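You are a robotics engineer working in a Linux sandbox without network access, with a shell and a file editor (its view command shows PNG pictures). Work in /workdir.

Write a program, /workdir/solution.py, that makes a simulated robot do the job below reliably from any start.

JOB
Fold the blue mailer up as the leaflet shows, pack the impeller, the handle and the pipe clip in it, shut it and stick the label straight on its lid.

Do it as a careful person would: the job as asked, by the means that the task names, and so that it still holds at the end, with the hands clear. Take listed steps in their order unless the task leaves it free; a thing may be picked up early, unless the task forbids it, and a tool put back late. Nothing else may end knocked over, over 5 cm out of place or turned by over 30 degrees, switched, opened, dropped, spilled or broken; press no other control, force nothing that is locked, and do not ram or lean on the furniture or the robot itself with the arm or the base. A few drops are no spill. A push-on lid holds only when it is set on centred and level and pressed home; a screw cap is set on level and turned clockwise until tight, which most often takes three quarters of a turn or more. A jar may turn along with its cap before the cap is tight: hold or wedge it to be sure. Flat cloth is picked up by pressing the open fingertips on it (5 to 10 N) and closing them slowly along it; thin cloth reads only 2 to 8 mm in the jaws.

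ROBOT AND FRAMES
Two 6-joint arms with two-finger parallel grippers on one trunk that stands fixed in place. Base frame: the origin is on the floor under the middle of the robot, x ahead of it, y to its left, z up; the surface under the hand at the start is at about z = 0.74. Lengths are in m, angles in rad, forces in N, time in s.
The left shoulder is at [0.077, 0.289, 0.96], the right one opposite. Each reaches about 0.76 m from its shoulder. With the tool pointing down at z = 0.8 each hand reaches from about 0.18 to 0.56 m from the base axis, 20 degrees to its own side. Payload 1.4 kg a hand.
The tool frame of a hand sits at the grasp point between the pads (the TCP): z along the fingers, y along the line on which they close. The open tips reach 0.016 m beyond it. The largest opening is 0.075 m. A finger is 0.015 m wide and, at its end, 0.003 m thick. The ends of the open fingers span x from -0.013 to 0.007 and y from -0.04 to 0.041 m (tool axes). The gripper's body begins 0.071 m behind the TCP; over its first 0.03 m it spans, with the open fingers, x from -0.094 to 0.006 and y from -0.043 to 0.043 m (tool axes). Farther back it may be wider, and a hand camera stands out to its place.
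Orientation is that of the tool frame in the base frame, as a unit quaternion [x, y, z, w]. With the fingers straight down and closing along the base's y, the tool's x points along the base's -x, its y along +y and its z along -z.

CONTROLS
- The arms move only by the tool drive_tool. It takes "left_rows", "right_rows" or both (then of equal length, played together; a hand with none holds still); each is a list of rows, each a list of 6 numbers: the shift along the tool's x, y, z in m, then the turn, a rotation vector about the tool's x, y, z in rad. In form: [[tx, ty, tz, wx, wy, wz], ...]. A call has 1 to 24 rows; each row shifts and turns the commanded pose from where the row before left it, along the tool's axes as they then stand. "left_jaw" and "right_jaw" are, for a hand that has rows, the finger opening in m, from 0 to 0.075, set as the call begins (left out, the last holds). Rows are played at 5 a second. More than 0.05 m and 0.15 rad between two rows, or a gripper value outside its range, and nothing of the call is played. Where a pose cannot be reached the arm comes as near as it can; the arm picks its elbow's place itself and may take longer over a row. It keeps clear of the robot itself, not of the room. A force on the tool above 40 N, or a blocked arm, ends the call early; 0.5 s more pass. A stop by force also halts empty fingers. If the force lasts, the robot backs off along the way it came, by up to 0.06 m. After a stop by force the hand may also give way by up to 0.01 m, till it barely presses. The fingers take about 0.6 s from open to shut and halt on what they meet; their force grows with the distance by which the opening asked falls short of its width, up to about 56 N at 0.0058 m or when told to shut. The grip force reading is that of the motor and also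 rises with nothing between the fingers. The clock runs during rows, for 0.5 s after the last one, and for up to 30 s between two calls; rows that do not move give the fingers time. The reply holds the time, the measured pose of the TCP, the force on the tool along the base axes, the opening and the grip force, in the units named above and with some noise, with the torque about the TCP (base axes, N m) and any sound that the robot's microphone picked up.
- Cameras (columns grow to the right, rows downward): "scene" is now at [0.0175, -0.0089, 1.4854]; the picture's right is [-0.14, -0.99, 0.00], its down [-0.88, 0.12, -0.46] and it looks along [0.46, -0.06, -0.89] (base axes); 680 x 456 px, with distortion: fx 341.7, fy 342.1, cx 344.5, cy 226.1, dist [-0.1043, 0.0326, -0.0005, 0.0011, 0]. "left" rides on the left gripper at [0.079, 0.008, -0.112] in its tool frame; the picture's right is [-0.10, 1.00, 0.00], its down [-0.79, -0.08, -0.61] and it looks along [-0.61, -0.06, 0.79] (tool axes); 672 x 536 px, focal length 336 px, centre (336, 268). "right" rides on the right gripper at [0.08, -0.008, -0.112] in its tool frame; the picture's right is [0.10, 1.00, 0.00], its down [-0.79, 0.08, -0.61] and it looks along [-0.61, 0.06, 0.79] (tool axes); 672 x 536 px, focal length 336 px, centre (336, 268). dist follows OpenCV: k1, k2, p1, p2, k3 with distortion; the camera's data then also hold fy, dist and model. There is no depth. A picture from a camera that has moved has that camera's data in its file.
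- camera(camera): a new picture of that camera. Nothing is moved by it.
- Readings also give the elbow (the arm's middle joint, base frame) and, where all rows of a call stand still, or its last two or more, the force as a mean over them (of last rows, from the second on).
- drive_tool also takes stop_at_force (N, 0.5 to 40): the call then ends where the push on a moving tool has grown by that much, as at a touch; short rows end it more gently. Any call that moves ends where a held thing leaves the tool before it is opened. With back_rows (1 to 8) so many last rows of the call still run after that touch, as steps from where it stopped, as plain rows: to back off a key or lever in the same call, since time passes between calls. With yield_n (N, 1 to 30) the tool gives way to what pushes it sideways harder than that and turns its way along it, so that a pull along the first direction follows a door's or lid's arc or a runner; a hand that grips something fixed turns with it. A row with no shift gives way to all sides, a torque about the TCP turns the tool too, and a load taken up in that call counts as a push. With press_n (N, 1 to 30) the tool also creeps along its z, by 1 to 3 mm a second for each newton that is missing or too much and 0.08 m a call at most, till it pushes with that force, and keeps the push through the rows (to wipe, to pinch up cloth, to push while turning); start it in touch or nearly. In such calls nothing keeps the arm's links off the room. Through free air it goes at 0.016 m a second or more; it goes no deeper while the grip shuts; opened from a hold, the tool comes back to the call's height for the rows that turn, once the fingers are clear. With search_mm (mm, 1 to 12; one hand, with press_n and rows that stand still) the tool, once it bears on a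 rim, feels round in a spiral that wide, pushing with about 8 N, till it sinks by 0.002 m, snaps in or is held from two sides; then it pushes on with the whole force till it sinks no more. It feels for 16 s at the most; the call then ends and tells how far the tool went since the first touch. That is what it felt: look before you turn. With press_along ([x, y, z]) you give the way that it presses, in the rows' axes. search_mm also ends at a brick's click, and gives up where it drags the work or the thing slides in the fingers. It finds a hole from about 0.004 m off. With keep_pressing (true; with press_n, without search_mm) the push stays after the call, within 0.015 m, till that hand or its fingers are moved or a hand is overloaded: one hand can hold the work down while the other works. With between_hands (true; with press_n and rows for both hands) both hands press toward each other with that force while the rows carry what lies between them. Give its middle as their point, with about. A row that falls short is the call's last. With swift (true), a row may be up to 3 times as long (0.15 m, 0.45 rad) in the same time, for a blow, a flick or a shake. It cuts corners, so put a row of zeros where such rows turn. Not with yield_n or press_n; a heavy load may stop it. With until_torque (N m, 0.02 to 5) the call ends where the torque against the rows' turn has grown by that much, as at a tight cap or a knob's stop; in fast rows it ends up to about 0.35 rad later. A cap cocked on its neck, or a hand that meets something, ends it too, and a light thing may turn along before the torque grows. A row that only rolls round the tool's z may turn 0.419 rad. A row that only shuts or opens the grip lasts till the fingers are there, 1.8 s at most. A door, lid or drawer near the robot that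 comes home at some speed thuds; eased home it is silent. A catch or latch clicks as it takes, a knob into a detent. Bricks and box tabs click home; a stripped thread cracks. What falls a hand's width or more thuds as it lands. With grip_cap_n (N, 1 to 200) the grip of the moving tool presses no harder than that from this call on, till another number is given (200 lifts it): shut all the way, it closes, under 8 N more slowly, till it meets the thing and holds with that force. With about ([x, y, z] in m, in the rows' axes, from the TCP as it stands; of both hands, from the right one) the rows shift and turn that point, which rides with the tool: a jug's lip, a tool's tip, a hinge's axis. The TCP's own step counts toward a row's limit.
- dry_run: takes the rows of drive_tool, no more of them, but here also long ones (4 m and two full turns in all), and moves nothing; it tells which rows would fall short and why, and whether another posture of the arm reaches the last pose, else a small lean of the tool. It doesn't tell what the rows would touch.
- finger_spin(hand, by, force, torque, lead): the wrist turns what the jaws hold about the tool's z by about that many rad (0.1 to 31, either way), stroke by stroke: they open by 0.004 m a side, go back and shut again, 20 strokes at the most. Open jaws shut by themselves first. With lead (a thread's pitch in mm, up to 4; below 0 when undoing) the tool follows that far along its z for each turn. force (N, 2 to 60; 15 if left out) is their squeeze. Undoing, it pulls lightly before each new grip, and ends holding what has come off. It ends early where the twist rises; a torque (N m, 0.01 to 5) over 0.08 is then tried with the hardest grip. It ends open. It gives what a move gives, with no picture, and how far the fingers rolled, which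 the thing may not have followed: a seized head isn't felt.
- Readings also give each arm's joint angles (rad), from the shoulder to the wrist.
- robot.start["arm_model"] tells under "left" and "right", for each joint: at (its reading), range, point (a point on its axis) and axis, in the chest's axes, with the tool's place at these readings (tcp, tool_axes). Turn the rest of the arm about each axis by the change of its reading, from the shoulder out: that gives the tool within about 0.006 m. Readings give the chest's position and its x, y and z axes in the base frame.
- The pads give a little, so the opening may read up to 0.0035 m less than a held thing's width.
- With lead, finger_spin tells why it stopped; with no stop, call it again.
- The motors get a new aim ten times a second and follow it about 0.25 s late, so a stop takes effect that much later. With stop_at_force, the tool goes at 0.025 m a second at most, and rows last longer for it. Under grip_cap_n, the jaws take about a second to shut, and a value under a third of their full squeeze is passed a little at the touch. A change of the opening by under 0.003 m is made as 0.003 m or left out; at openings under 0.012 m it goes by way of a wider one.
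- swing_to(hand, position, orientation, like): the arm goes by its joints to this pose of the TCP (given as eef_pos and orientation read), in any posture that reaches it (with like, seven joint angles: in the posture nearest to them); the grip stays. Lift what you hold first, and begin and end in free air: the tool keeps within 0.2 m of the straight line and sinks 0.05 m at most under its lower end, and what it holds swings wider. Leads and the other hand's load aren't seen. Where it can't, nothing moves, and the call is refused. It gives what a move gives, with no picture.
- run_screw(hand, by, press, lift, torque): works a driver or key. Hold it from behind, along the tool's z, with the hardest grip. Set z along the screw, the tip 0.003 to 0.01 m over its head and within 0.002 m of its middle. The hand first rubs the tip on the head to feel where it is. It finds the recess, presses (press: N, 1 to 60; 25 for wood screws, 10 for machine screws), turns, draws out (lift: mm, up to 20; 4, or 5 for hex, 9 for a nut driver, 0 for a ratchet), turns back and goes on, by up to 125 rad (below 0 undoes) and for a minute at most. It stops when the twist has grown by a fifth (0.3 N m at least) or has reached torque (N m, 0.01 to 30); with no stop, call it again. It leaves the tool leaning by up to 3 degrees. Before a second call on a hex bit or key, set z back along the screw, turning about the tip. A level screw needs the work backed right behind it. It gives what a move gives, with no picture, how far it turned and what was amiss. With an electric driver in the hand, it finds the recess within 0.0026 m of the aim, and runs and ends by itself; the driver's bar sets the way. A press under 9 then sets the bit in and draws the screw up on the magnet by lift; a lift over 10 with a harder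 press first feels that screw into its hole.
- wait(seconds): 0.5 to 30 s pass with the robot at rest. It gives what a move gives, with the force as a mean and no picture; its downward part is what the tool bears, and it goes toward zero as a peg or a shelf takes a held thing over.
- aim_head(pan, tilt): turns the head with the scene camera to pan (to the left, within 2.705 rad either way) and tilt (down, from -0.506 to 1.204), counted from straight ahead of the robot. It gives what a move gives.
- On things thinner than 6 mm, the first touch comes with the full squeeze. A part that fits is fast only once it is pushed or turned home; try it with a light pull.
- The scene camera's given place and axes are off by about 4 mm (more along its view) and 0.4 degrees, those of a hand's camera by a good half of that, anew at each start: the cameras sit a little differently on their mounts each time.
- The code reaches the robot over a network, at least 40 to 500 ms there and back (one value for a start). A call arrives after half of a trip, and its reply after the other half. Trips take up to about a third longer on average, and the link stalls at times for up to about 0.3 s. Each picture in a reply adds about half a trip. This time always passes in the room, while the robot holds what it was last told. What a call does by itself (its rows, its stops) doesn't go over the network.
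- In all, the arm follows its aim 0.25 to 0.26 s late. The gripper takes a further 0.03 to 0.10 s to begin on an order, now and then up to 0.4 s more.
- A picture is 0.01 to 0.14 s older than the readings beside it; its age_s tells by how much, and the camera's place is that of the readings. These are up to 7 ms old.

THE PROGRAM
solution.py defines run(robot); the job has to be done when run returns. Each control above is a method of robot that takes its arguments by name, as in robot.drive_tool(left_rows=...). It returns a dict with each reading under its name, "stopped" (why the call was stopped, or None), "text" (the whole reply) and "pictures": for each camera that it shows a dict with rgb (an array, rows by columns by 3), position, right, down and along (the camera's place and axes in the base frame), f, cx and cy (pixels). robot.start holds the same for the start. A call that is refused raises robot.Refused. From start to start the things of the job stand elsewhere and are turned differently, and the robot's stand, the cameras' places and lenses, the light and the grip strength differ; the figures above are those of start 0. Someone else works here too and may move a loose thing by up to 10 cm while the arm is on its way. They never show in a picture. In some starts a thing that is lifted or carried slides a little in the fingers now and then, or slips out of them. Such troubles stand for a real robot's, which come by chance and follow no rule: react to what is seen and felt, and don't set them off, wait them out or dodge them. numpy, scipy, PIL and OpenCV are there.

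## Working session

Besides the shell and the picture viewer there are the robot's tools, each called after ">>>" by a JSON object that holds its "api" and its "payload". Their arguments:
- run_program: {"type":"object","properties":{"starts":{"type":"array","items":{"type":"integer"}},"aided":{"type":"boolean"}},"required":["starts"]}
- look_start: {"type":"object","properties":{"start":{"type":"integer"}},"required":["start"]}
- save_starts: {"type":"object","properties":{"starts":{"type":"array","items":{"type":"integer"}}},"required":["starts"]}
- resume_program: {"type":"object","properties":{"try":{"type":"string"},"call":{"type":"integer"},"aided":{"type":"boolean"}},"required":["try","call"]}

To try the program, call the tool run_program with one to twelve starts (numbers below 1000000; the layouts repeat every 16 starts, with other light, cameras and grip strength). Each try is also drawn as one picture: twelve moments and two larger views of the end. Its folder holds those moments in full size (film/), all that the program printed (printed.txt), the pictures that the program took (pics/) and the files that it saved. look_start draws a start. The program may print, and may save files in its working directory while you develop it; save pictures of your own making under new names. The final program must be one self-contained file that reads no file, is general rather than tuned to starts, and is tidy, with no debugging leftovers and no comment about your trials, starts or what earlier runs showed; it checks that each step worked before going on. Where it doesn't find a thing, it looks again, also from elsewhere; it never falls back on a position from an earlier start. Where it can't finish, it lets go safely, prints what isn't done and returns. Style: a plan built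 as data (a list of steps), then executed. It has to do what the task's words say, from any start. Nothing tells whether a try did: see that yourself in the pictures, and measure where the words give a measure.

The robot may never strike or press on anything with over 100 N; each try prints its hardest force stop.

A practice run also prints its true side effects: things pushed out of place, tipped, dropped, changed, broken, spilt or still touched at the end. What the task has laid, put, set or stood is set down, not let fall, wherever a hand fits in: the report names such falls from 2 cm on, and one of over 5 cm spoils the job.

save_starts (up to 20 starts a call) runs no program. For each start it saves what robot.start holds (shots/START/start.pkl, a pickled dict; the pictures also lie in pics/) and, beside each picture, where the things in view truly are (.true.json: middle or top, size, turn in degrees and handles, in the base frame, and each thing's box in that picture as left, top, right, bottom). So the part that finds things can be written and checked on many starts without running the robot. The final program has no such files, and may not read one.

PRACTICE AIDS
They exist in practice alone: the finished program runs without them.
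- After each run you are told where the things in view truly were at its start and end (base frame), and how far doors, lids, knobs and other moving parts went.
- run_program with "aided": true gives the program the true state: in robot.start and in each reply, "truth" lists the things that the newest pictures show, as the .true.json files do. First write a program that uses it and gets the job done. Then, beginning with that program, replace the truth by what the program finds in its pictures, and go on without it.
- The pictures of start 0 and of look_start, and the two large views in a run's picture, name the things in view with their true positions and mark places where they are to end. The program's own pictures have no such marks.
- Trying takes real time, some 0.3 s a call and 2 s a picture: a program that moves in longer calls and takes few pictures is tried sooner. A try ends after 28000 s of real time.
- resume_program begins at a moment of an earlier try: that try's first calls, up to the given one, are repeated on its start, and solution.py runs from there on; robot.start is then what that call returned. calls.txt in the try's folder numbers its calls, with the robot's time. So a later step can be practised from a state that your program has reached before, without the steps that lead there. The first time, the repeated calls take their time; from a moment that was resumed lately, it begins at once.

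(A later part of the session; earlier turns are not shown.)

```bash
cd /workdir/src; cat a_geom.py b_arm.py c_model.py
```

```text
"""Fold the blue mailer, pack the three parts, shut it and stick the label on its lid."""
import re
from contextlib import suppress
from functools import partial
from itertools import product

import cv2
import numpy as np
from scipy.ndimage import map_coordinates
from scipy.spatial.distance import cdist
from scipy.spatial.transform import Rotation

DEG = np.pi / 180
MM = 0.001
TABLE = 0.74
UP = np.array([0, 0, 1.0])
HANDS = ("left", "right")
SIGN = {"left": 1, "right": -1}
OTHER = {"left": "right", "right": "left"}


class Trouble(Exception):
    """A step did not go as it should."""


class Slipped(Trouble):
    """Something left the fingers during a move."""


# ---------------------------------------------------------------- poses

def turn(vector):
    return cv2.Rodrigues(np.array(vector, float))[0]


def turn_of(matrix):
    return Rotation.from_matrix(matrix[:3, :3]).as_rotvec()


def about(axis, degrees):
    return turn(np.eye(3)["xyz".index(axis)] * degrees * DEG)


def pose(place=(0, 0, 0), axes=np.eye(3)):
    out = np.eye(4)
    out[:3, :3], out[:3, 3] = axes, place
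    return out


def inverse(m):
    return pose(-m[:3, :3].T @ m[:3, 3], m[:3, :3].T)


def carry(m, points):
    return points @ m[:3, :3].T + m[:3, 3]


def pivot(point, vector):
    return pose(point, turn(vector)) @ pose(-point)


def aim(hand, heading=0, lean=0, side=0):
    """Tool axes, mirrored for the left hand. At zero the fingers point down and close along y.

    heading turns the hand inward, lean points the fingers along the heading, side points them
    across it (inward at heading 0). Degrees."""
    s = -SIGN[hand]
    return about("z", s * heading) @ about("x", s * side) @ about("y", -lean) @ np.diag([-1.0, 1, -1])


def between(a, b, step, swing):
    """Poses from a (left out) to b, at most step metres and swing radians apart."""
    shift, spin = b[:3, 3] - a[:3, 3], turn_of(a[:3, :3].T @ b[:3, :3])
    n = int(max(1, np.ceil(np.linalg.norm(shift) / step), np.ceil(np.linalg.norm(spin) / swing)))
    return [pose(a[:3, 3] + shift * k / n, a[:3, :3] @ turn(spin * k / n)) for k in range(1, n + 1)]


def off_by(a, b):
    """How far two poses are apart over the table, in millimetres and degrees."""
    change = inverse(b) @ a
    return np.linalg.norm(change[:2, 3]) / MM, abs(turn_of(change)[2]) / DEG


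def sin(degrees):
    return np.sin(degrees * DEG)


def cos(degrees):
    return np.cos(degrees * DEG)


# ---------------------------------------------------------------- arms

JOINTS = [0, 1, 3, 4, 5, 6]
CHEST = np.array([0, 0, 0.96])
TIP = pose((0.002, 0, 0.016))
PALM = pose((0.006, 0, -0.068))
STIFFNESS = np.array([80, 80, 80, 10, 10, 10.0])
LAG_UP = np.array([5.7, 15, 12, 8, 9.5, 11.5]) * 1e-3
LAG_DOWN = np.array([-5.7, -21, -14, -13, -10.5, -10.5]) * 1e-3
MOST_GIVE = 0.135
STRAIGHT_ELBOW = 0.3
LEVER = np.array([0.35, 0.4, 0.4, 0.24, 0.18, 0.05])
FINGER = ((0.017, (-0.004, 0.008), (0, 0.004)), (-0.055, (-0.094, 0.009), (0, 0.025)))
HAND = np.array([(x, y, -0.078, 0.013) for x in (-0.083, -0.057, -0.031, -0.005) for y in (-0.032, 0, 0.032)]
                + [(-0.044, 0, -0.115, 0.032), (0.085, 0, -0.122, 0.033), (0.03, 0, -0.125, 0.015)])
PLINTH = np.array([0.16, 0.848])


class Arm:
    """Kinematics of one arm, and the commands that make up for its soft, rubbing joints."""

    def __init__(self, hand, start):
        model = start["arm_model"][hand]
        self.hand = hand
        self.home = np.array(model["at"])[JOINTS]
        self.limits = np.array(model["range"])[JOINTS]
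        self.limits[2, 0] = STRAIGHT_ELBOW
        self.points = np.array(model["point"])[JOINTS] + CHEST
        self.axes = np.array(model["axis"])[JOINTS]
        self.axes /= np.linalg.norm(self.axes, axis=1)[:, None]
        u, _, v = np.linalg.svd(np.array(model["tool_axes"]).T)
        self.tool = pose(np.array(model["tcp"]) + CHEST, u @ v)
        self.offset = np.zeros(6)
        self.lag_up, self.lag_down = LAG_UP.copy(), LAG_DOWN.copy()
        self.read(start)
        self.resync()

    def resync(self):
        self.sent, self.wanted = self.q.copy(), self.q.copy()
        self.way, self.load = np.zeros(6), np.zeros(6)

    def chain(self, q):
        """The TCP's pose, and a point and the axis of each joint."""
        m, points, axes = np.eye(4), [], []
        for point, axis, angle in zip(self.points, self.axes, q - self.home):
            points.append(carry(m, point))
            axes.append(m[:3, :3] @ axis)
            m = m @ pivot(point, axis * angle)
        return m @ self.tool, np.array(points), np.array(axes)

    def jacobian(self, q, at=np.eye(4)):
        m, points, axes = self.chain(q)
        m = m @ at
        return m, np.vstack([np.cross(axes, m[:3, 3] - points).T, axes.T])

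    def read(self, reply):
        q = np.array(reply[self.hand + "_joint angles"])[JOINTS]
        m, jac = self.jacobian(q)
        miss = reply[self.hand + "_eef_pos"] - m[:3, 3]
        self.q = q + jac[:3].T @ np.linalg.solve(jac[:3] @ jac[:3].T + 0.03 * np.eye(3), miss)
        self.force = np.array(reply[self.hand + "_force"])
        self.jaw = reply[self.hand + "_gripper_width"]
        self.squeeze = reply[self.hand + "_grasp_force"]

    @property
    def tip(self):
        """Where the fingertips truly are."""
        return self.chain(self.q + self.offset)[0] @ TIP

    @property
    def goal(self):
        """Where the fingertips were last meant to be."""
        return self.chain(self.wanted + self.offset)[0] @ TIP

    def solve(self, target, q):
        """Joint readings near q that put the fingertips at target, or None. At a joint's end the tool leans a little."""
        low, high = (self.limits + [0.06, -0.06]).T
        for k in range(50):
            weight = np.repeat([1, 0.2 if k < 12 else 0.015], 3)
            m, jac = self.jacobian(q + self.offset, TIP)
            miss = np.r_[target[:3, 3] - m[:3, 3], turn_of(target[:3, :3] @ m[:3, :3].T)]
            if np.linalg.norm(weight * miss) < 3e-5 and k < 12:
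                return q
            jac, free = weight[:, None] * jac, np.ones(6)
            for _ in range(2):
                step = np.linalg.solve((jac * free).T @ (jac * free) + 1e-5 * np.eye(6), (jac * free).T @ (weight * miss))
                free *= ~(((q <= low) & (step < 0)) | ((q >= high) & (step > 0)))
            if k > 12 and np.abs(step).max() < 1e-3:
                break
            q = np.clip(q + step * min(1, 0.4 / np.abs(step).max()), low, high)
        return q if np.linalg.norm(miss[:3]) < 1.5 * MM and np.linalg.norm(miss[3:]) < 16 * DEG else None

    def posture(self, target, q=None):
        """Joint readings that put the fingertips exactly at target, found from q or else from scratch, or None."""
        out = target[:3, 3] - self.points[0]
        guesses = [(-SIGN[self.hand] * np.arctan2(out[1], out[0]), 0.5, 1.5, 1.0, 1.57, roll) for roll in (0, 1.4, -1.4)]
        weight = np.repeat([1, 0.2], 3)
        for q in np.array(guesses if q is None else [q]):
            last = np.inf
            for k in range(25):
                m, jac = self.jacobian(q + self.offset, TIP)
                miss, jac = weight * np.r_[(target - m)[:3, 3], turn_of(target @ inverse(m))], weight[:, None] * jac
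                if np.linalg.norm(miss) < 3e-4:
                    return q
                if k > 4 and np.linalg.norm(miss) > 0.9 * last:
                    break
                step, last = np.linalg.solve(jac.T @ jac + 1e-4 * np.eye(6), jac.T @ miss), np.linalg.norm(miss)
                q = np.clip(q + step * min(1, 0.6 / np.abs(step).max()), *(self.limits + [0.06, -0.06]).T)
        return None

    def commands(self, path, forces, contact=TIP):
        """Joint commands that take the fingertips along the path while the hand pushes with the given forces."""
        q, way, out = self.wanted, self.way, []
        for target, force in zip(path, forces):
            before, q = q, self.solve(target, q)
            if q is None:
                raise Trouble(f"the {self.hand} hand can't reach {np.round(target[:3, 3], 3).tolist()}")
            way = np.where(np.abs(q - before) > 4e-4, np.sign(q - before), way)
            lag = (self.lag_up * (1 + way) + self.lag_down * (1 - way)) / 2
            jac = self.jacobian(q, contact)[1][:3]
            load = jac.T @ force / STIFFNESS
            load /= max(1, np.linalg.norm(jac @ load) / MOST_GIVE)
            out.append(np.clip(q + lag + load, *(self.limits + [0.02, -0.02]).T))
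        self.wanted, self.way, self.load = q, way, load
        return out

    def learn(self, before):
        """Note how far each joint trailed, and turn back those that ran too far."""
        lag, miss = self.sent - self.load - self.q, self.wanted - self.q
        slid = (miss * self.way > 0) | ((self.q - before) * self.way > 0.0015)
        up = np.clip(lag, LAG_UP - 0.012, LAG_UP + 0.015)
        down = np.clip(lag, LAG_DOWN - 0.015, LAG_DOWN + 0.012)
        self.lag_up = np.where(slid & (self.way > 0), up, self.lag_up)
        self.lag_down = np.where(slid & (self.way < 0), down, self.lag_down)
        self.way = np.where(np.abs(miss) * LEVER > 0.0004, np.sign(miss), self.way)

    def spring(self, q, miss):
        """The push of fingertips that are kept off their aim by miss."""
        jac = self.jacobian(q, TIP)[1][:3]
        return np.linalg.solve(jac @ (jac / STIFFNESS).T, miss)

    def shortfall(self):
        """By how much the fingertips push harder than was allowed for."""
        return self.spring(self.q, (self.goal - self.tip)[:3, 3])

    def step(self, a, b):
        m = inverse(self.chain(a)[0]) @ self.chain(b)[0]
        return np.r_[m[:3, 3], turn_of(m)]

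    def balls(self, q, jaw):
        """Middles and radii of balls that stand for the arm and the hand, but for the fingertips."""
        m, points, axes = self.chain(q + self.offset)
        fingers = [(0.004 - k * 1.25 * d, s * (jaw / 2 + 0.2 * d), 0.016 - d, 0.003 + 0.07 * d)
                   for d in (0.025, 0.04, 0.055, 0.07) for k in (0, 0.33, 0.67, 1) for s in (1, -1)]
        hand = np.vstack([fingers, HAND])
        links = [np.linspace(a, b, n) for a, b, n in zip(points[1:], points[2:], (6, 8, 3, 3))]
        links = np.vstack(links + [points[k] + np.outer((1, -1), axes[k]) * 0.027 for k in (3, 4)])
        return np.vstack([carry(m, hand[:, :3]), links]), np.r_[hand[:, 3], np.full(len(links), 0.037)]

    def hulls(self):
        """Corner points of the convex parts of the hand and the arm."""
        m, points, _ = self.chain(self.q + self.offset)
        parts = [[(x, s * (self.jaw / 2 + y), z) for z, xs, ys in FINGER for x in xs for y in ys] for s in (1, -1)]
        half = max(0.046, self.jaw / 2 + 0.026)
        parts.append([(x, y, z) for x in (-0.094, 0.01) for y in (-half, half) for z in (-0.1, -0.053)])
        parts = [carry(m, np.array(part)) for part in parts]
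        ball = np.array([(x, y, z) for x in (-1, 1) for y in (-1, 1) for z in (-1, 1)]) * 0.033
        ends = [carry(m, np.array([-0.044, 0, -0.1])), *points[:0:-1]]
        parts += [np.vstack([a + ball, b + ball]) for a, b in zip(ends, ends[1:])]
        lens = carry(m, np.array([0.085, 0, -0.12]))
        return parts, np.vstack([lens + 0.7 * ball, ends[0] + 0.5 * ball])



# ---------------------------------------------------------------- the mailer

CARD = 3 * MM
LID_TOP = 69.5


def die_line():
    """Each panel of the flat blank: parent, a point and the axis of its crease, outline.

    Millimetres; x runs from the front wall to the lid, y to the left. The outline begins with the
    crease to the parent."""
    panels = {
        "base": (None, None, None, [(-56.5, -88.4), (56.5, -88.4), (56.5, 88.4), (-56.5, 88.4)]),
        "front": ("base", (-56.5, 0), (0, 1), [(-56.5, -85), (-56.5, 85), (-124, 85), (-124, -85)]),
        "back": ("base", (56.5, 0), (0, -1), [(56.5, 85), (56.5, -85), (124.5, -85), (124.5, 85)]),
        "lid": ("back", (124.5, 0), (0, -1), [(124.5, 77.5), (124.5, -77.5), (234.3, -77.5), (234.3, 77.5)]),
        "tuck": ("lid", (234.3, 0), (0, -1), [(234.3, 72.6), (234.3, -72.6), (276, -72.6), (290, -66.7),
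                                              (295.8, -52.6), (295.8, 52.6), (290, 66.7), (276, 72.6)]),
    }
    ear = [(60, 85), (121, 85), (121, 111), (106, 137), (60, 137)]
    sided = {
        "outer": ("base", [(-58, 88.4), (58, 88.4), (58, 156.5), (-58, 156.5)]),
        "top": ("{} outer", [(-54, 156.5), (54, 156.5), (54, 163.2), (-54, 163.2)]),
        "inner": ("{} top", [(-53.7, 163.2), (53.7, 163.2), (51, 228.5), (-51, 228.5)]),
        "front ear": ("front", [(-x, y) for x, y in ear]),
        "back ear": ("back", ear),
        "wing": ("lid", [(126, 77.5), (226.6, 77.5), (207, 135.7), (172, 135.7), (153, 122), (137, 102)]),
    }
    for side, s in SIGN.items():
        for name, (parent, outline) in sided.items():
            panels[f"{side} {name}"] = (parent.format(side), (0, s * outline[0][1]), (s, 0),
                                        [(x, s * y) for x, y in outline])
    return panels


class Panel:
    def __init__(self, name, parent, point, axis, outline):
        self.name, self.parent = name, parent
        if parent:
            self.point, self.axis = np.r_[point, 0] * MM, np.r_[axis, 0.0]
        self.corners = np.c_[outline, np.zeros(len(outline))] * MM
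        sides = np.roll(self.corners, -1, 0) - self.corners
        self.normals = np.cross(sides, (0, 0, 1)) / np.linalg.norm(sides, axis=1)[:, None]
        self.normals *= np.sign((self.corners[0] - self.corners.mean(0)) @ self.normals[0])
        self.reach = (self.normals * self.corners).sum(1)
        rim = []
        for k, (corner, side) in enumerate(zip(self.corners, sides)):
            n = max(1, int(np.linalg.norm(side) / 0.004))
            rim += [(*(corner + side * (i + 0.5) / n), *self.normals[k]) for i in range(n)]
        self.rim = np.array(rim)


PANELS = {name: Panel(name, *data) for name, data in die_line().items()}
CREASES = list(PANELS)[1:]


def rim_points():
    """Points along all outlines: place, outward normal, panel, whether the card is cut there."""
    rim = np.vstack([p.rim for p in PANELS.values()])
    owner = np.concatenate([np.full(len(p.rim), k) for k, p in enumerate(PANELS.values())])
    beyond = rim[:, :3] + rim[:, 3:] * 0.5 * MM
    cut = ~np.any([(beyond @ p.normals.T < p.reach).all(1) for p in PANELS.values()], 0)
    keep = ~((rim[:, 0] < -0.12) & (np.abs(rim[:, 1]) < 0.013))
    keep &= ~((np.abs(rim[:, 1]) > 0.228) & (np.abs(np.abs(rim[:, 0]) - 0.029) < 0.012))
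    return rim[keep, :3], rim[keep, 3:], owner[keep], cut[keep]


def hangs_on(name, crease):
    return name is not None and (name == crease or hangs_on(PANELS[name].parent, crease))


RIM, RIM_OUT, RIM_PANEL, RIM_CUT = rim_points()
RIM_MOVED = np.array([[hangs_on(name, crease) for crease in CREASES] for name in PANELS])[RIM_PANEL]


def panel_poses(frame, angles):
    poses = {"base": frame @ pose((0, 0, CARD / 2))}
    for name, angle in zip(CREASES, angles):
        panel = PANELS[name]
        poses[name] = poses[panel.parent] @ pivot(panel.point, panel.axis * angle)
    return poses


def first_hit(poses, eye, points):
    """Where the rays from the eye through the points first meet the card (1 is at the point)."""
    nearest = np.full(len(points), np.inf)
    for name, m in poses.items():
        panel, origin, rays = PANELS[name], (eye - m[:3, 3]) @ m[:3, :3], (points - eye) @ m[:3, :3]
        t = (np.copysign(CARD / 2, origin[2]) - origin[2]) / (rays[:, 2] + 1e-12)
        inside = ((origin + t[:, None] * rays) @ panel.normals.T < panel.reach).all(1) & (t > 0)
        nearest = np.where(inside, np.minimum(nearest, t), nearest)
    return nearest
```

```bash
cd /workdir/src; cat d_track.py d_xfind.py
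```

```text
# ---------------------------------------------------------------- seeing

class View:
    """A picture with its lens, its colours evened out, and the camera's pose."""

    def __init__(self, name, picture):
        self.name = name
        self.focus = np.array([picture["f"], picture.get("fy", picture["f"])])
        self.centre = np.array([picture["cx"], picture["cy"]])
        self.dist = np.array(picture.get("dist", np.zeros(5)))
        axes = np.c_[picture["right"], picture["down"], picture["along"]]
        self.told = pose(picture["position"], Rotation.from_matrix(axes).as_matrix())
        self.pose = self.told
        rgb = cv2.GaussianBlur(np.asarray(picture["rgb"]).astype(np.float32), (0, 0), 0.6)
        spread = (rgb.max(2) - rgb.min(2)) / (rgb.max(2) + 1)
        grey = rgb[(spread < 0.3) & (rgb.mean(2) > 70)]
        white = np.median(grey / grey.mean(1)[:, None], 0) if len(grey) > 2000 else np.ones(3)
        self.rgb = rgb / white.astype(np.float32)
        self.blue = self.rgb[..., 2] - self.rgb[..., 0]
        self.tint = self.blue / (self.rgb[..., 2] + self.rgb[..., 0] + 20)
        self.hidden = np.zeros(self.blue.shape, np.uint8)

    @property
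    def eye(self):
        return self.pose[:3, 3]

    def depth(self, points):
        return (points - self.eye) @ self.pose[:3, 2]

    def project(self, points):
        local = (points - self.eye) @ self.pose[:3, :3]
        x, y = (local[:, :2] / np.maximum(local[:, 2:], 0.005)).T
        k1, k2, p1, p2, k3 = self.dist
        r = np.minimum(x * x + y * y, 2.0)
        gain = 1 + k1 * r + k2 * r * r + k3 * r ** 3
        flat = np.c_[x * gain + 2 * p1 * x * y + p2 * (r + 2 * x * x),
                     y * gain + p1 * (r + 2 * y * y) + 2 * p2 * x * y]
        return flat * self.focus + self.centre

    def hide(self, hulls):
        """Mark what the robot's own parts cover."""
        self.hidden[:] = 0
        for corners in hulls:
            corners = corners[self.depth(corners) > 0.015]
            if len(corners) > 2:
                outline = cv2.convexHull(np.clip(self.project(corners), -9000, 9000).astype(np.int32))
                cv2.fillConvexPoly(self.hidden, outline, 1)
        self.hidden = cv2.dilate(self.hidden, np.ones((7, 7), np.uint8))

    def weigh(self):
        """A coarse map: 1 where the picture is blue, -1 where it isn't, 0 where it can't tell."""
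        self.shrink = 4 if self.name in HANDS else 2
        evidence = np.clip((self.tint - 0.17) / 0.08, -1, 1) * (1 - self.hidden)
        evidence[(evidence < 0) & (self.rgb.max(2) < 45)] = 0
        self.evidence = cv2.resize(evidence, None, fx=1 / self.shrink, fy=1 / self.shrink, interpolation=cv2.INTER_AREA)

    def paint(self, mask, corners):
        """Add a convex polygon to a mask of the coarse map's size."""
        depth = self.depth(corners) - 0.02
        if depth.min() < 0:
            after, beyond = np.roll(corners, -1, 0), np.roll(depth, -1)
            cuts = corners + (after - corners) * (depth / (depth - beyond + 1e-12))[:, None]
            corners = np.stack([corners, cuts], 1)[np.c_[depth >= 0, depth * beyond < 0]]
        if len(corners) > 2:
            pixels = (self.project(corners) + 0.5) / self.shrink - 0.5
            cv2.fillConvexPoly(mask, np.round(pixels * 8).astype(np.int32), 1, shift=3)

    def sample(self, image, pixels, outside=0.0, order=1):
        return map_coordinates(image, [pixels[..., 1], pixels[..., 0]], order=order, cval=outside)

    def covered(self, pixels):
        return self.sample(self.hidden, pixels, 1, 0) > 0

    def blue_ends(self, pixels, normals, radius):
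        """How far along each normal the blue ends, the nearest such place within radius, or nan."""
        steps = np.arange(-np.ceil(radius.max()) - 3, np.ceil(radius.max()) + 3.1, 0.5)
        line = pixels[:, None] + normals[:, None] * steps[None, :, None]
        blue, tint, covered = self.sample(self.blue, line), self.sample(self.tint, line), self.covered(line)
        n = len(steps)

        def at(values, k):
            return values[:, 6 + k:n - 6 + k]

        inside = (at(blue, -3) + at(blue, -5)) / 2
        good = (at(tint, -4) > 0.22) & (at(tint, -6) > 0.22) & ~at(covered, -4) & ~at(covered, 4)
        good &= np.minimum(at(tint, 2), at(tint, 4)) < 0.55 * at(tint, -5)
        good &= np.minimum(at(blue, 2), at(blue, 4)) < 0.5 * inside
        slope = [at(blue, k - 1) - at(blue, k + 1) for k in (-1, 0, 1)]
        good &= (slope[1] >= slope[0]) & (slope[1] > slope[2]) & (slope[1] > 0.17 * inside)
        found = steps[6:-6] + 0.25 * (slope[0] - slope[2]) / np.minimum(slope[0] - 2 * slope[1] + slope[2], -1e-3)
        found = np.where(good & (np.abs(steps[6:-6]) <= radius[:, None]), found, np.inf)
        best = found[np.arange(len(found)), np.abs(found).argmin(1)]
        return np.where(np.isfinite(best), best, np.nan)


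PLACE = np.arange(3)
ANGLE = {name: 3 + k for k, name in enumerate(CREASES)}
OFFSET = {hand: 3 + len(CREASES) + 6 * k + np.arange(6) for k, hand in enumerate(HANDS)}
MOUNT = {name: 15 + len(CREASES) + 6 * k + np.arange(6) for k, name in enumerate(HANDS + ("scene",))}
PLAY = np.array([6, 5, 7, 6, 4, 4]) * 1e-3


class Tracker:
    """A Kalman filter over the mailer's place and creases and the errors of arms and cameras.

    It fits the outlines of the panels to the edges of the blue in a picture."""

    def __init__(self, arms):
        self.arms = arms
        sigma = np.full(MOUNT["scene"][-1] + 1, 0.3 * DEG)
        for hand in HANDS:
            sigma[OFFSET[hand]] = 0.02, 0.025, 0.025, 0.025, 0.035, 0.04
            sigma[MOUNT[hand]] = [0.002] * 3 + [0.25 * DEG] * 3
        sigma[MOUNT["scene"]] = [0.003, 0.003, 0.005] + [0.35 * DEG] * 3
        self.x, self.cov = np.zeros(len(sigma)), np.diag(sigma ** 2)
        self.seen_at = {hand: (arms[hand].q, arms[hand].load) for hand in HANDS}
        self.holder = self.held_at = None
        self.laden, self.settled = set(), set()

    @property
    def frame(self):
        return pose((*self.x[:2], TABLE), turn((0, 0, self.x[2])))

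    @property
    def creases(self):
        return self.x[3:3 + len(CREASES)]

    @property
    def poses(self):
        return panel_poses(self.frame, self.creases)

    def posed(self, name, *degrees):
        """The pose that a panel would have with its crease, and those of its forebears, at these angles."""
        angles, crease = self.creases.copy(), name
        for value in degrees:
            angles[CREASES.index(crease)], crease = value * DEG, PANELS[crease].parent
        return panel_poses(self.frame, angles)[name]

    def distance(self, points, frame=None):
        """How far points are from the card, with the mailer as it lies or in another frame."""
        gaps = []
        for name, m in panel_poses(self.frame if frame is None else frame, self.creases).items():
            local = carry(inverse(m), points)
            beside = np.maximum((local @ PANELS[name].normals.T - PANELS[name].reach).max(1), 0)
            gaps.append(np.hypot(beside, local[:, 2]))
        return np.min(gaps, 0) - CARD / 2

    def angle(self, name):
        return self.x[ANGLE[name]] / DEG

    def doubt(self, name):
        return np.sqrt(self.cov[ANGLE[name], ANGLE[name]]) / DEG

    def loosen(self, index, sigma):
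        self.cov[index, index] += np.square(sigma)

    def expect(self, name, degrees, within):
        k = ANGLE[name]
        self.cov[k, :] = self.cov[:, k] = 0
        self.x[k], self.cov[k, k] = degrees * DEG, (within * DEG) ** 2

    def settle(self, name, degrees, within):
        """Note that a crease has its last shape."""
        self.expect(name, degrees, within)
        self.settled.add(name)

    def shaken(self, mm, degrees):
        self.loosen(PLACE, (mm * MM, mm * MM, degrees * DEG))

    def ride(self, hand):
        """From now on the mailer moves with this hand, or with none."""
        self.holder, self.held_at = hand, hand and self.arms[hand].q

    def follow_holder(self):
        if self.holder:
            arm = self.arms[self.holder]
            before, now = (arm.chain(q + arm.offset)[0] for q in (self.held_at, arm.q))
            spin = turn_of(now[:3, :3] @ before[:3, :3].T)[2]
            self.x[:2] = (now[:3, 3] + turn((0, 0, spin)) @ (self.frame - before)[:3, 3])[:2]
            self.x[2] += spin
            self.held_at = arm.q

    def place_camera(self, view):
        """Put the view where the camera truly is; returns the axes and points of the arm's joints."""
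        mount = self.x[MOUNT[view.name]]
        view.pose = view.told @ pose(mount[:3], turn(mount[3:]))
        for hand, arm in self.arms.items():
            arm.offset = self.x[OFFSET[hand]]
        if view.name in HANDS:
            arm = self.arms[view.name]
            true, points, axes = arm.chain(arm.q + arm.offset)
            view.pose = true @ inverse(arm.chain(arm.q)[0]) @ view.pose
            return axes, points

    def prepare(self, view, *hulls):
        if view.name in HANDS:
            arm, (q, load) = self.arms[view.name], self.seen_at[view.name]
            self.loosen(OFFSET[view.name], PLAY * min(1.3, 0.15 + np.linalg.norm(arm.q - q) / 0.5))
            self.loosen(OFFSET[view.name], np.minimum(0.012, 0.25 * np.abs(arm.load - load)))
            self.seen_at[view.name] = arm.q, arm.load
        self.place_camera(view)
        plinth = np.array(list(product((0, PLINTH[0] + 0.008), np.linspace(-0.46, 0.46, 9), PLINTH[1:])))
        hulls = [*hulls] if view.name in HANDS else [*hulls, plinth]
        for hand, arm in self.arms.items():
            parts, camera = arm.hulls()
            hulls += parts[:3] if hand == view.name else parts + [camera]
        view.hide(hulls)
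        view.weigh()

    def outline(self, view, wanted=slice(None)):
        """The rim points that should show as edges: index, place, pixel, normal, pixels per metre."""
        poses = self.poses
        index = np.arange(len(RIM))[wanted]
        m = np.array(list(poses.values()))[RIM_PANEL[index]]
        points = np.einsum("nij,nj->ni", m[:, :3, :3], RIM[index]) + m[:, :3, 3]
        out, face = np.einsum("nij,nj->ni", m[:, :3, :3], RIM_OUT[index]), m[:, :3, 2]
        sight = view.eye - points
        far = np.linalg.norm(sight, axis=1)
        sight /= far[:, None]
        facing = (face * sight).sum(1)
        points = points + face * np.sign(facing)[:, None] * CARD / 2
        across = np.cross(np.cross(out, face), sight)
        across *= (np.sign((across * out).sum(1)) / (np.linalg.norm(across, axis=1) + 1e-9))[:, None]
        pixels = view.project(points)
        along = view.project(points + np.cross(out, face) * MM) - pixels
        normals = along[:, ::-1] * (1, -1) / (np.linalg.norm(along, axis=1)[:, None] + 1e-9)
        scale = ((view.project(points + across * MM) - pixels) * normals).sum(1) / MM
        normals *= np.sign(scale)[:, None]
        scale = np.abs(scale)
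        gap = across * (3 / (scale + 1e-9))[:, None]
        ok = (view.depth(points) > 0.03) & (np.abs(facing) > 0.12) & ~view.covered(pixels)
        ok &= np.abs(first_hit(poses, view.eye, points - gap) - 1) * far < 0.001 + 5 / (scale * np.abs(facing) + 1e-9)
        behind = first_hit(poses, view.eye, points + gap)
        ok &= np.isinf(behind) | (RIM_CUT[index] & ((out * sight).sum(1) * CARD * scale > 1.2) & (behind > 1))
        return index[ok], points[ok], pixels[ok], normals[ok], (across * scale[:, None])[ok]

    def slopes(self, view, index, points, gain):
        """How each edge moves in the picture with each unknown."""
        moment = np.cross(points, gain)

        def turning(axes, pivots):
            return moment @ axes.T + gain @ np.cross(pivots, axes).T

        poses, jac = self.poses, np.zeros((len(index), len(self.x)))
        jac[:, :2] = gain[:, :2]
        jac[:, 2:3] = turning(np.array([[0, 0, 1.0]]), self.frame[:3, 3])
        axes = np.array([poses[n][:3, :3] @ PANELS[n].axis for n in CREASES])
        pivots = np.array([carry(poses[n], PANELS[n].point) for n in CREASES])
        jac[:, 3:3 + len(CREASES)] = turning(axes, pivots) * RIM_MOVED[index]
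        if view.name in HANDS:
            jac[:, OFFSET[view.name]] = -turning(*self.place_camera(view))
        jac[:, MOUNT[view.name]] = -np.c_[gain @ view.pose[:3, :3], turning(view.pose[:3, :3].T, view.eye)]
        return jac

    def fit(self, view, wanted=slice(None), rounds=9):
        """Update from one picture. Returns, for the rim points in view, their index and whether they match."""
        start, prior = self.x.copy(), np.linalg.inv(self.cov)
        information = prior
        for k in range(rounds):
            self.place_camera(view)
            index, points, pixels, normals, gain = self.outline(view, wanted)
            if len(index) < 8:
                return index, np.zeros(len(index), bool)
            jac, scale = self.slopes(view, index, points, gain), np.linalg.norm(gain, axis=1)
            noise = np.hypot(0.5, scale * np.where(RIM_CUT[index], 0.5, 1.2) * MM)
            spread = np.sqrt(((jac @ self.cov) * jac).sum(1)) * 0.6 ** k
            miss = view.blue_ends(pixels, normals, np.clip(3 * spread, 1.5 + 2 * noise, 45))
            ok = np.isfinite(miss)
            step, loose = np.zeros(len(start)), np.hypot(noise, 0.6 * spread)[ok]
            for _ in range(4):
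                weight = 0.25 / noise[ok] ** 2 / (1 + ((miss[ok] - jac[ok] @ step) / loose) ** 2) ** 2
                weight *= (noise[ok] / loose) ** 1
                information = prior + jac[ok].T @ (weight[:, None] * jac[ok])
                step = np.linalg.solve(information, jac[ok].T @ (weight * miss[ok]) + prior @ (start - self.x))
            self.x = self.x + step
        self.cov = np.linalg.inv(information)
        self.place_camera(view)
        return index, np.abs(np.nan_to_num(miss, nan=99)) < 0.7 + 1.5 * noise

    def overlap(self, view, k=None, steps=(0,)):
        """How well the panels cover the blue and nothing else, with unknown k changed by each of the steps."""
        poses, still = self.poses, np.zeros(view.evidence.shape, np.uint8)
        corners = {name: carry(m, PANELS[name].corners) for name, m in poses.items()}
        crease = CREASES[k - 3] if k is not None and k > 2 else None
        moving = [name for name in PANELS if crease is None or hangs_on(name, crease)]
        for name in PANELS.keys() - moving:
            view.paint(still, corners[name])
        scores = []
        for step in steps:
            if crease:
                panel = PANELS[crease]
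                change = pivot(carry(poses[crease], panel.point), poses[crease][:3, :3] @ panel.axis * step)
            else:
                change = pivot(self.frame[:3, 3], (0, 0, step)) if k == 2 else pose(np.eye(3)[k or 0] * step)
            mask = still.copy()
            for name in moving:
                view.paint(mask, carry(change, corners[name]))
            scores.append(cv2.sumElems(view.evidence * mask)[0])
        return np.array(scores)

    def agreement(self, view):
        """The share of blue where the mailer should show bare, or 1 if little of it is in view."""
        masks = np.zeros((2, *view.evidence.shape), np.uint8)
        for name, m in self.poses.items():
            view.paint(masks[int(name in self.laden)], carry(m, PANELS[name].corners))
        seen = view.evidence[masks[0] > masks[1]]
        return (np.maximum(seen, 0).sum() + 100) / (np.abs(seen).sum() + 100)

    def relocate(self, view, xs, ys, yaws):
        """Search the mailer, folded as it is, from a grid of places. Returns how well it fits there."""
        def score(place):
            self.x[PLACE] = place
            return self.overlap(view)[0]

        def climb(place):
            for size in (1, 0.5, 0.25, 0.12):
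                steps = size * np.vstack([np.zeros(3), np.diag([0.03, 0.03, 0.25]), -np.diag([0.03, 0.03, 0.25])])
                for _ in range(6):
                    k = np.argmax([score(place + step) for step in steps])
                    place = place + steps[k]
                    if k == 0:
                        break
            return place

        starts = sorted(product(xs, ys, np.multiply(yaws, DEG)), key=score)[-8:]
        self.x[PLACE] = max((climb(np.array(place)) for place in starts), key=score)
        self.x[2] = (self.x[2] + np.pi) % (2 * np.pi) - np.pi
        self.cov[PLACE, :] = self.cov[:, PLACE] = 0
        self.shaken(8, 3)
        self.update(view)
        return self.agreement(view)

    def surprise(self, view):
        """The one change of the place or of a crease that explains the blue best: gain, unknown, new value."""
        options = []
        for k in (*PLACE, *(ANGLE[name] for name in CREASES if name not in self.settled)):
            if k < 2:
                steps = np.array([-25, -16, -10, -5, 5, 10, 16, 25]) * MM
            elif k == 2:
                steps = np.array([-9, -5, -2.5, 2.5, 5, 9]) * DEG
            else:
                steps = np.array([-100, -80, -60, -45, -33, -24, -16, -10, -5, 5, 10, 16, 24, 33, 45, 60, 80]) * DEG
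                steps = steps[np.abs(self.x[k] + steps - 66 * DEG) < 80 * DEG]
            scores = self.overlap(view, k, np.r_[0, steps])
            gains = scores[1:] - scores[0] - 8 * np.log1p(steps ** 2 / self.cov[k, k]) - 10 * np.abs(steps)
            options.append((gains.max(), k, self.x[k] + steps[gains.argmax()]))
        return max(options)

    def update(self, view):
        """Update from one picture, giving up beliefs that it plainly contradicts. Returns as fit does."""
        start, cov = self.x.copy(), self.cov.copy()
        result = self.fit(view)
        for _ in range(4):
            gain, k, value = self.surprise(view)
            if gain < 0:
                break
            kept, score = (self.x, self.cov), self.overlap(view)[0] + result[1].sum()
            start[k], cov[k, :], cov[:, k] = value, 0, 0
            cov[k, k] = (4 * MM if k < 2 else 2 * DEG if k == 2 else 5 * DEG) ** 2
            self.x, self.cov = start.copy(), cov.copy()
            other = self.fit(view)
            if self.overlap(view)[0] + other[1].sum() < score + 20:
                self.x, self.cov = kept
                self.place_camera(view)
                break
            result = other
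        return result

    def find(self, view, name, low, high):
        """Search a crease's angle between two bounds; returns how many points of its outline show."""
        moved = RIM_MOVED[:, CREASES.index(name)]
        before, scores = self.angle(name), {}
        self.fit(view, ~moved, 6)
        for degrees in np.arange(low, high + 1, 1.5):
            self.x[ANGLE[name]] = degrees * DEG
            index, _, pixels, normals, gain = self.outline(view, moved)
            if len(index):
                radius = 1.5 + 2.5 * MM * np.linalg.norm(gain, axis=1)
                near = np.nan_to_num(1 - (view.blue_ends(pixels, normals, radius) / radius) ** 2)
                scores[degrees] = (near - 0.25).sum()
        if not scores or max(scores.values()) < 3:
            self.expect(name, before, (high - low) / 4)
            return 0
        self.expect(name, max(scores, key=scores.get), 3)
        index, match = self.fit(view)
        return int(match[moved[index]].sum())




# ---------------------------------------------------------------- searching

class Chart:
    """A picture redrawn on a level plane. Rows run along x, columns along y."""

    def __init__(self, view, height, centre, reach, cell):
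        self.view, self.height, self.cell = view, height, cell
        self.corner = np.subtract(centre[:2], reach)
        x, y = np.meshgrid(*[low + np.arange(2 * r / cell) * cell for low, r in
                             zip(self.corner, np.broadcast_to(reach, 2))], indexing="ij")
        self.places = np.dstack([x, y])
        points = np.c_[x.ravel(), y.ravel(), np.full(x.size, height)]
        self.pixels = view.project(points).reshape(*x.shape, 2).astype(np.float32)
        ahead = view.depth(points) > 0.6 * np.linalg.norm(points - view.eye, axis=1)
        self.seen = ahead.reshape(x.shape) & ~view.covered(self.pixels)

    def draw(self, image):
        return cv2.remap(image.astype(np.float32), self.pixels, None, cv2.INTER_LINEAR) * self.seen

    def stamp(self, shapes, radius):
        """Outlines (in metres about the middle), each with its value, as a small square map."""
        n = int(radius / self.cell)
        fine = np.zeros((3 * (2 * n + 1),) * 2, np.float32)
        for outline, value in shapes:
            cv2.fillPoly(fine, [np.round(3 * (outline[:, 1::-1] / self.cell + n) + 1).astype(np.int32)], value)
        return cv2.GaussianBlur(cv2.resize(fine, (2 * n + 1,) * 2, interpolation=cv2.INTER_AREA), (0, 0), 0.6)

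    def match(self, image, stamps):
        """The best fit of any of the stamps, which are given by their yaw: score (1 at best), x, y, yaw."""
        def spread(values, kernel):
            return cv2.filter2D(values.astype(np.float32), -1, kernel, borderType=cv2.BORDER_CONSTANT)

        evidence, best = self.draw(image), (-1, 0, 0, 0)
        for yaw, (stamp, window) in stamps.items():
            own = spread(0.25 + 0.75 * self.seen, stamp ** 2)
            scores = 2 * spread(evidence, stamp) / (spread(evidence ** 2, window) + np.maximum(own, 0.6 * (stamp ** 2).sum()))
            k = np.unravel_index(scores.argmax(), scores.shape)
            best = max(best, (scores[k], *self.places[k], yaw))
        return best


def ring(radius, start, end, centre=0.0):
    return [(radius * cos(a), centre + radius * sin(a)) for a in np.linspace(start, end, 24)]


def oblong(x0, x1, y):
    return [(x0, -y), (x1, -y), (x1, y), (x0, y)]


def coloured(low, high, view):
    """Where the picture has a strong colour with a hue between these degrees."""
    hue, saturation, value = cv2.split(cv2.cvtColor(view.rgb / 255, cv2.COLOR_RGB2HSV))
    inside = np.minimum(hue - low, high - hue) / 4
    return np.clip(inside, 0, 1) * np.clip((saturation - 0.3) / 0.2, 0, 1) * (value > 0.1)


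def lighter(view, size):
    """How much lighter than its surroundings each pixel is, as a ratio's logarithm."""
    grey = view.rgb.mean(2)
    small = cv2.resize(grey, None, fx=0.25, fy=0.25, interpolation=cv2.INTER_AREA)
    around = cv2.medianBlur(np.clip(small, 0, 255).astype(np.uint8), size)
    return np.log((grey + 8) / (cv2.resize(around, grey.shape[::-1]) + 8.0))


def white(view):
    colourless = view.rgb.min(2) > 0.72 * view.rgb.max(2)
    return np.clip((lighter(view, 35 if view.name in HANDS else 11) - 0.04) / 0.16, 0, 1) * colourless


def printed(view):
    """1 where the picture shows white paper with print on it, -1 where it is much darker than such paper nearby."""
    def square(mm):
        return np.ones((int(mm * MM * view.focus[0] * -view.pose[2, 2] / (view.eye[2] - FEEDER_TOP)) | 1,) * 2, np.uint8)

    grey = view.rgb.min(2)
    paper = cv2.morphologyEx(grey, cv2.MORPH_CLOSE, square(20))
    ink = np.clip((1 - grey / (paper + 1) - 0.08) / 0.1, 0, 1) * (paper > 0.85 * cv2.dilate(paper, square(60)))
    near = cv2.dilate(cv2.blur(ink.astype(np.float32), square(24).shape), square(50)) > 0.25
    share = paper / (cv2.dilate(paper * near, square(120)) + 1)
    return np.where(share > 0.72, near * np.clip((share - 0.72) / 0.15, 0, 1), np.clip((share - 0.72) / 0.15, -1, 0))


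class Thing:
    """Something with a known outline (mm) at a known height, and where it was last seen."""

    def __init__(self, name, test, height, shapes, yaws=range(0, 360, 6), margin=7):
        self.name, self.test, self.height, self.yaws, self.margin = name, test, height, yaws, margin
        self.shapes = [(np.c_[outline, np.zeros(len(outline))] * MM, value) for outline, value in shapes]
        self.radius = max(np.linalg.norm(outline, axis=1).max() for outline, _ in self.shapes)
        self.pose = None

    def search(self, view, centre, reach, least=0.72):
        """Look for it within reach of the centre. Returns whether it is there."""
        def stamps(yaws):
            made = {}
            for yaw in yaws:
                stamp = chart.stamp([(outline @ about("z", yaw).T, value) for outline, value in self.shapes],
                                    self.radius + (self.margin + 3) * MM)
                edge = np.ones((2 * int(self.margin * MM / chart.cell) + 1,) * 2, np.uint8)
                made[yaw] = stamp, cv2.dilate((np.abs(stamp) > 0.1).astype(np.float32), edge)
            return made

        evidence = self.test(view)
        chart = Chart(view, self.height, centre, np.add(reach, self.radius), 2.5 * MM)
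        _, x, y, yaw = chart.match(evidence, stamps(self.yaws))
        chart = Chart(view, self.height, (x, y), self.radius + 0.02, MM)
        self.score, x, y, yaw = chart.match(evidence, stamps(yaw + np.arange(-6, 7, 1.5)))
        if self.score > least:
            self.pose = pose((x, y, self.height), about("z", yaw))
        return self.score > least


def make_parts():
    bar = [(47.5, -15), (47.5, 4), (36.5, 15), (-36.5, 15), (-47.5, 4), (-47.5, -15),
           (-36.5, -15), (-36.5, -1), (-31, 4), (31, 4), (36.5, -1), (36.5, -15)]
    plate = [(-27, -20), (27, -20), (27, -12), (-27, -12)]
    clasp = ring(20.5, 118, 422, 2.5) + ring(15, 422, 118, 2.5)
    return {part.name: part for part in (
        Thing("handle", partial(coloured, 38, 68), TABLE + 9 * MM, [(bar, 1)]),
        Thing("impeller", partial(coloured, 4, 36), TABLE + 7 * MM, [(ring(26.5, 0, 360), 1)], yaws=[0]),
        Thing("pipe clip", white, TABLE + 15 * MM, [(plate, 1), (clasp, 1)]))}


LABEL_LONG, LABEL_WIDE, OVERHANG = 91, 100, 23
LABEL = oblong(0, LABEL_LONG, LABEL_WIDE / 2)
FEEDER_TOP = TABLE + 75 * MM


def make_label():
    """The label on its feeder. Its origin is the middle of the edge that stands out."""
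    shapes = [(oblong(-16, OVERHANG + 100, 68), -1), (LABEL, 1)]
    return Thing("label", printed, FEEDER_TOP, shapes, range(-54, 55, 6), margin=0)


def fit_sheet(view, place, outline, sigma):
    """Fit the outline (mm) of a white sheet to a picture, from a guess of its pose with this doubt (mm, degrees).

    Returns the pose, and the share of the edge in view that matches."""
    sheet = Panel("", None, None, None, outline)
    rim, out, grey = sheet.rim[:, :3], sheet.rim[:, 3:], view.rgb.min(2)
    cov = np.diag(np.square(np.multiply(sigma, [MM] * 3 + [DEG] * 3)))
    change, steps = np.zeros(6), np.arange(-40, 40.1, 0.5)

    def drawn(x, points):
        return view.project(carry(place @ pose(x[:3], turn(x[3:])), points))

    for k in range(10):
        pixels = drawn(change, rim)
        along = drawn(change, rim + np.cross(out, UP) * MM) - pixels
        normals = along[:, ::-1] * (1, -1) / np.linalg.norm(along, axis=1)[:, None]
        normals *= np.sign(((drawn(change, rim + out * MM) - pixels) * normals).sum(1))[:, None]
        jac = np.array([((drawn(change + 1e-4 * unit, rim) - pixels) * normals).sum(1) * 1e4 for unit in np.eye(6)]).T
        spread = np.hypot(1, np.sqrt(((jac @ cov) * jac).sum(1)) * 0.55 ** k)
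        line = pixels[:, None] + normals[:, None] * steps[None, :, None]
        shade, covered = view.sample(grey, line), view.covered(line)
        paper = np.percentile(view.sample(grey, drawn(change, rim - out * 12 * MM)), 80)
        inside = np.min([np.roll(shade, n, 1) for n in (3, 6, 9)], 0)
        outside = np.max([np.roll(shade, -n, 1) for n in (3, 6, 9)], 0)
        slope = np.roll(shade, 1, 1) - np.roll(shade, -1, 1)
        good = (inside > 0.72 * paper) & (outside < 0.9 * inside) & (np.abs(steps) < np.minimum(35, 3 * spread)[:, None])
        good &= ~np.roll(covered, 4, 1) & ~np.roll(covered, -4, 1)
        miss, ok = steps[np.where(good, slope, -1).argmax(1)], good.any(1)
        step = np.zeros(6)
        for _ in range(4):
            weight = ok / spread / (1 + ((miss - jac @ step) / spread) ** 2) ** 2
            step = np.linalg.solve(np.linalg.inv(cov) + jac.T @ (weight[:, None] * jac),
                                   jac.T @ (weight * miss) - np.linalg.solve(cov, change))
        change += step
    shown = ~view.covered(pixels)
    return place @ pose(change[:3], turn(change[3:])), (ok & (np.abs(miss) < 1.6)).sum() / max(shown.sum(), len(rim) / 2)
```

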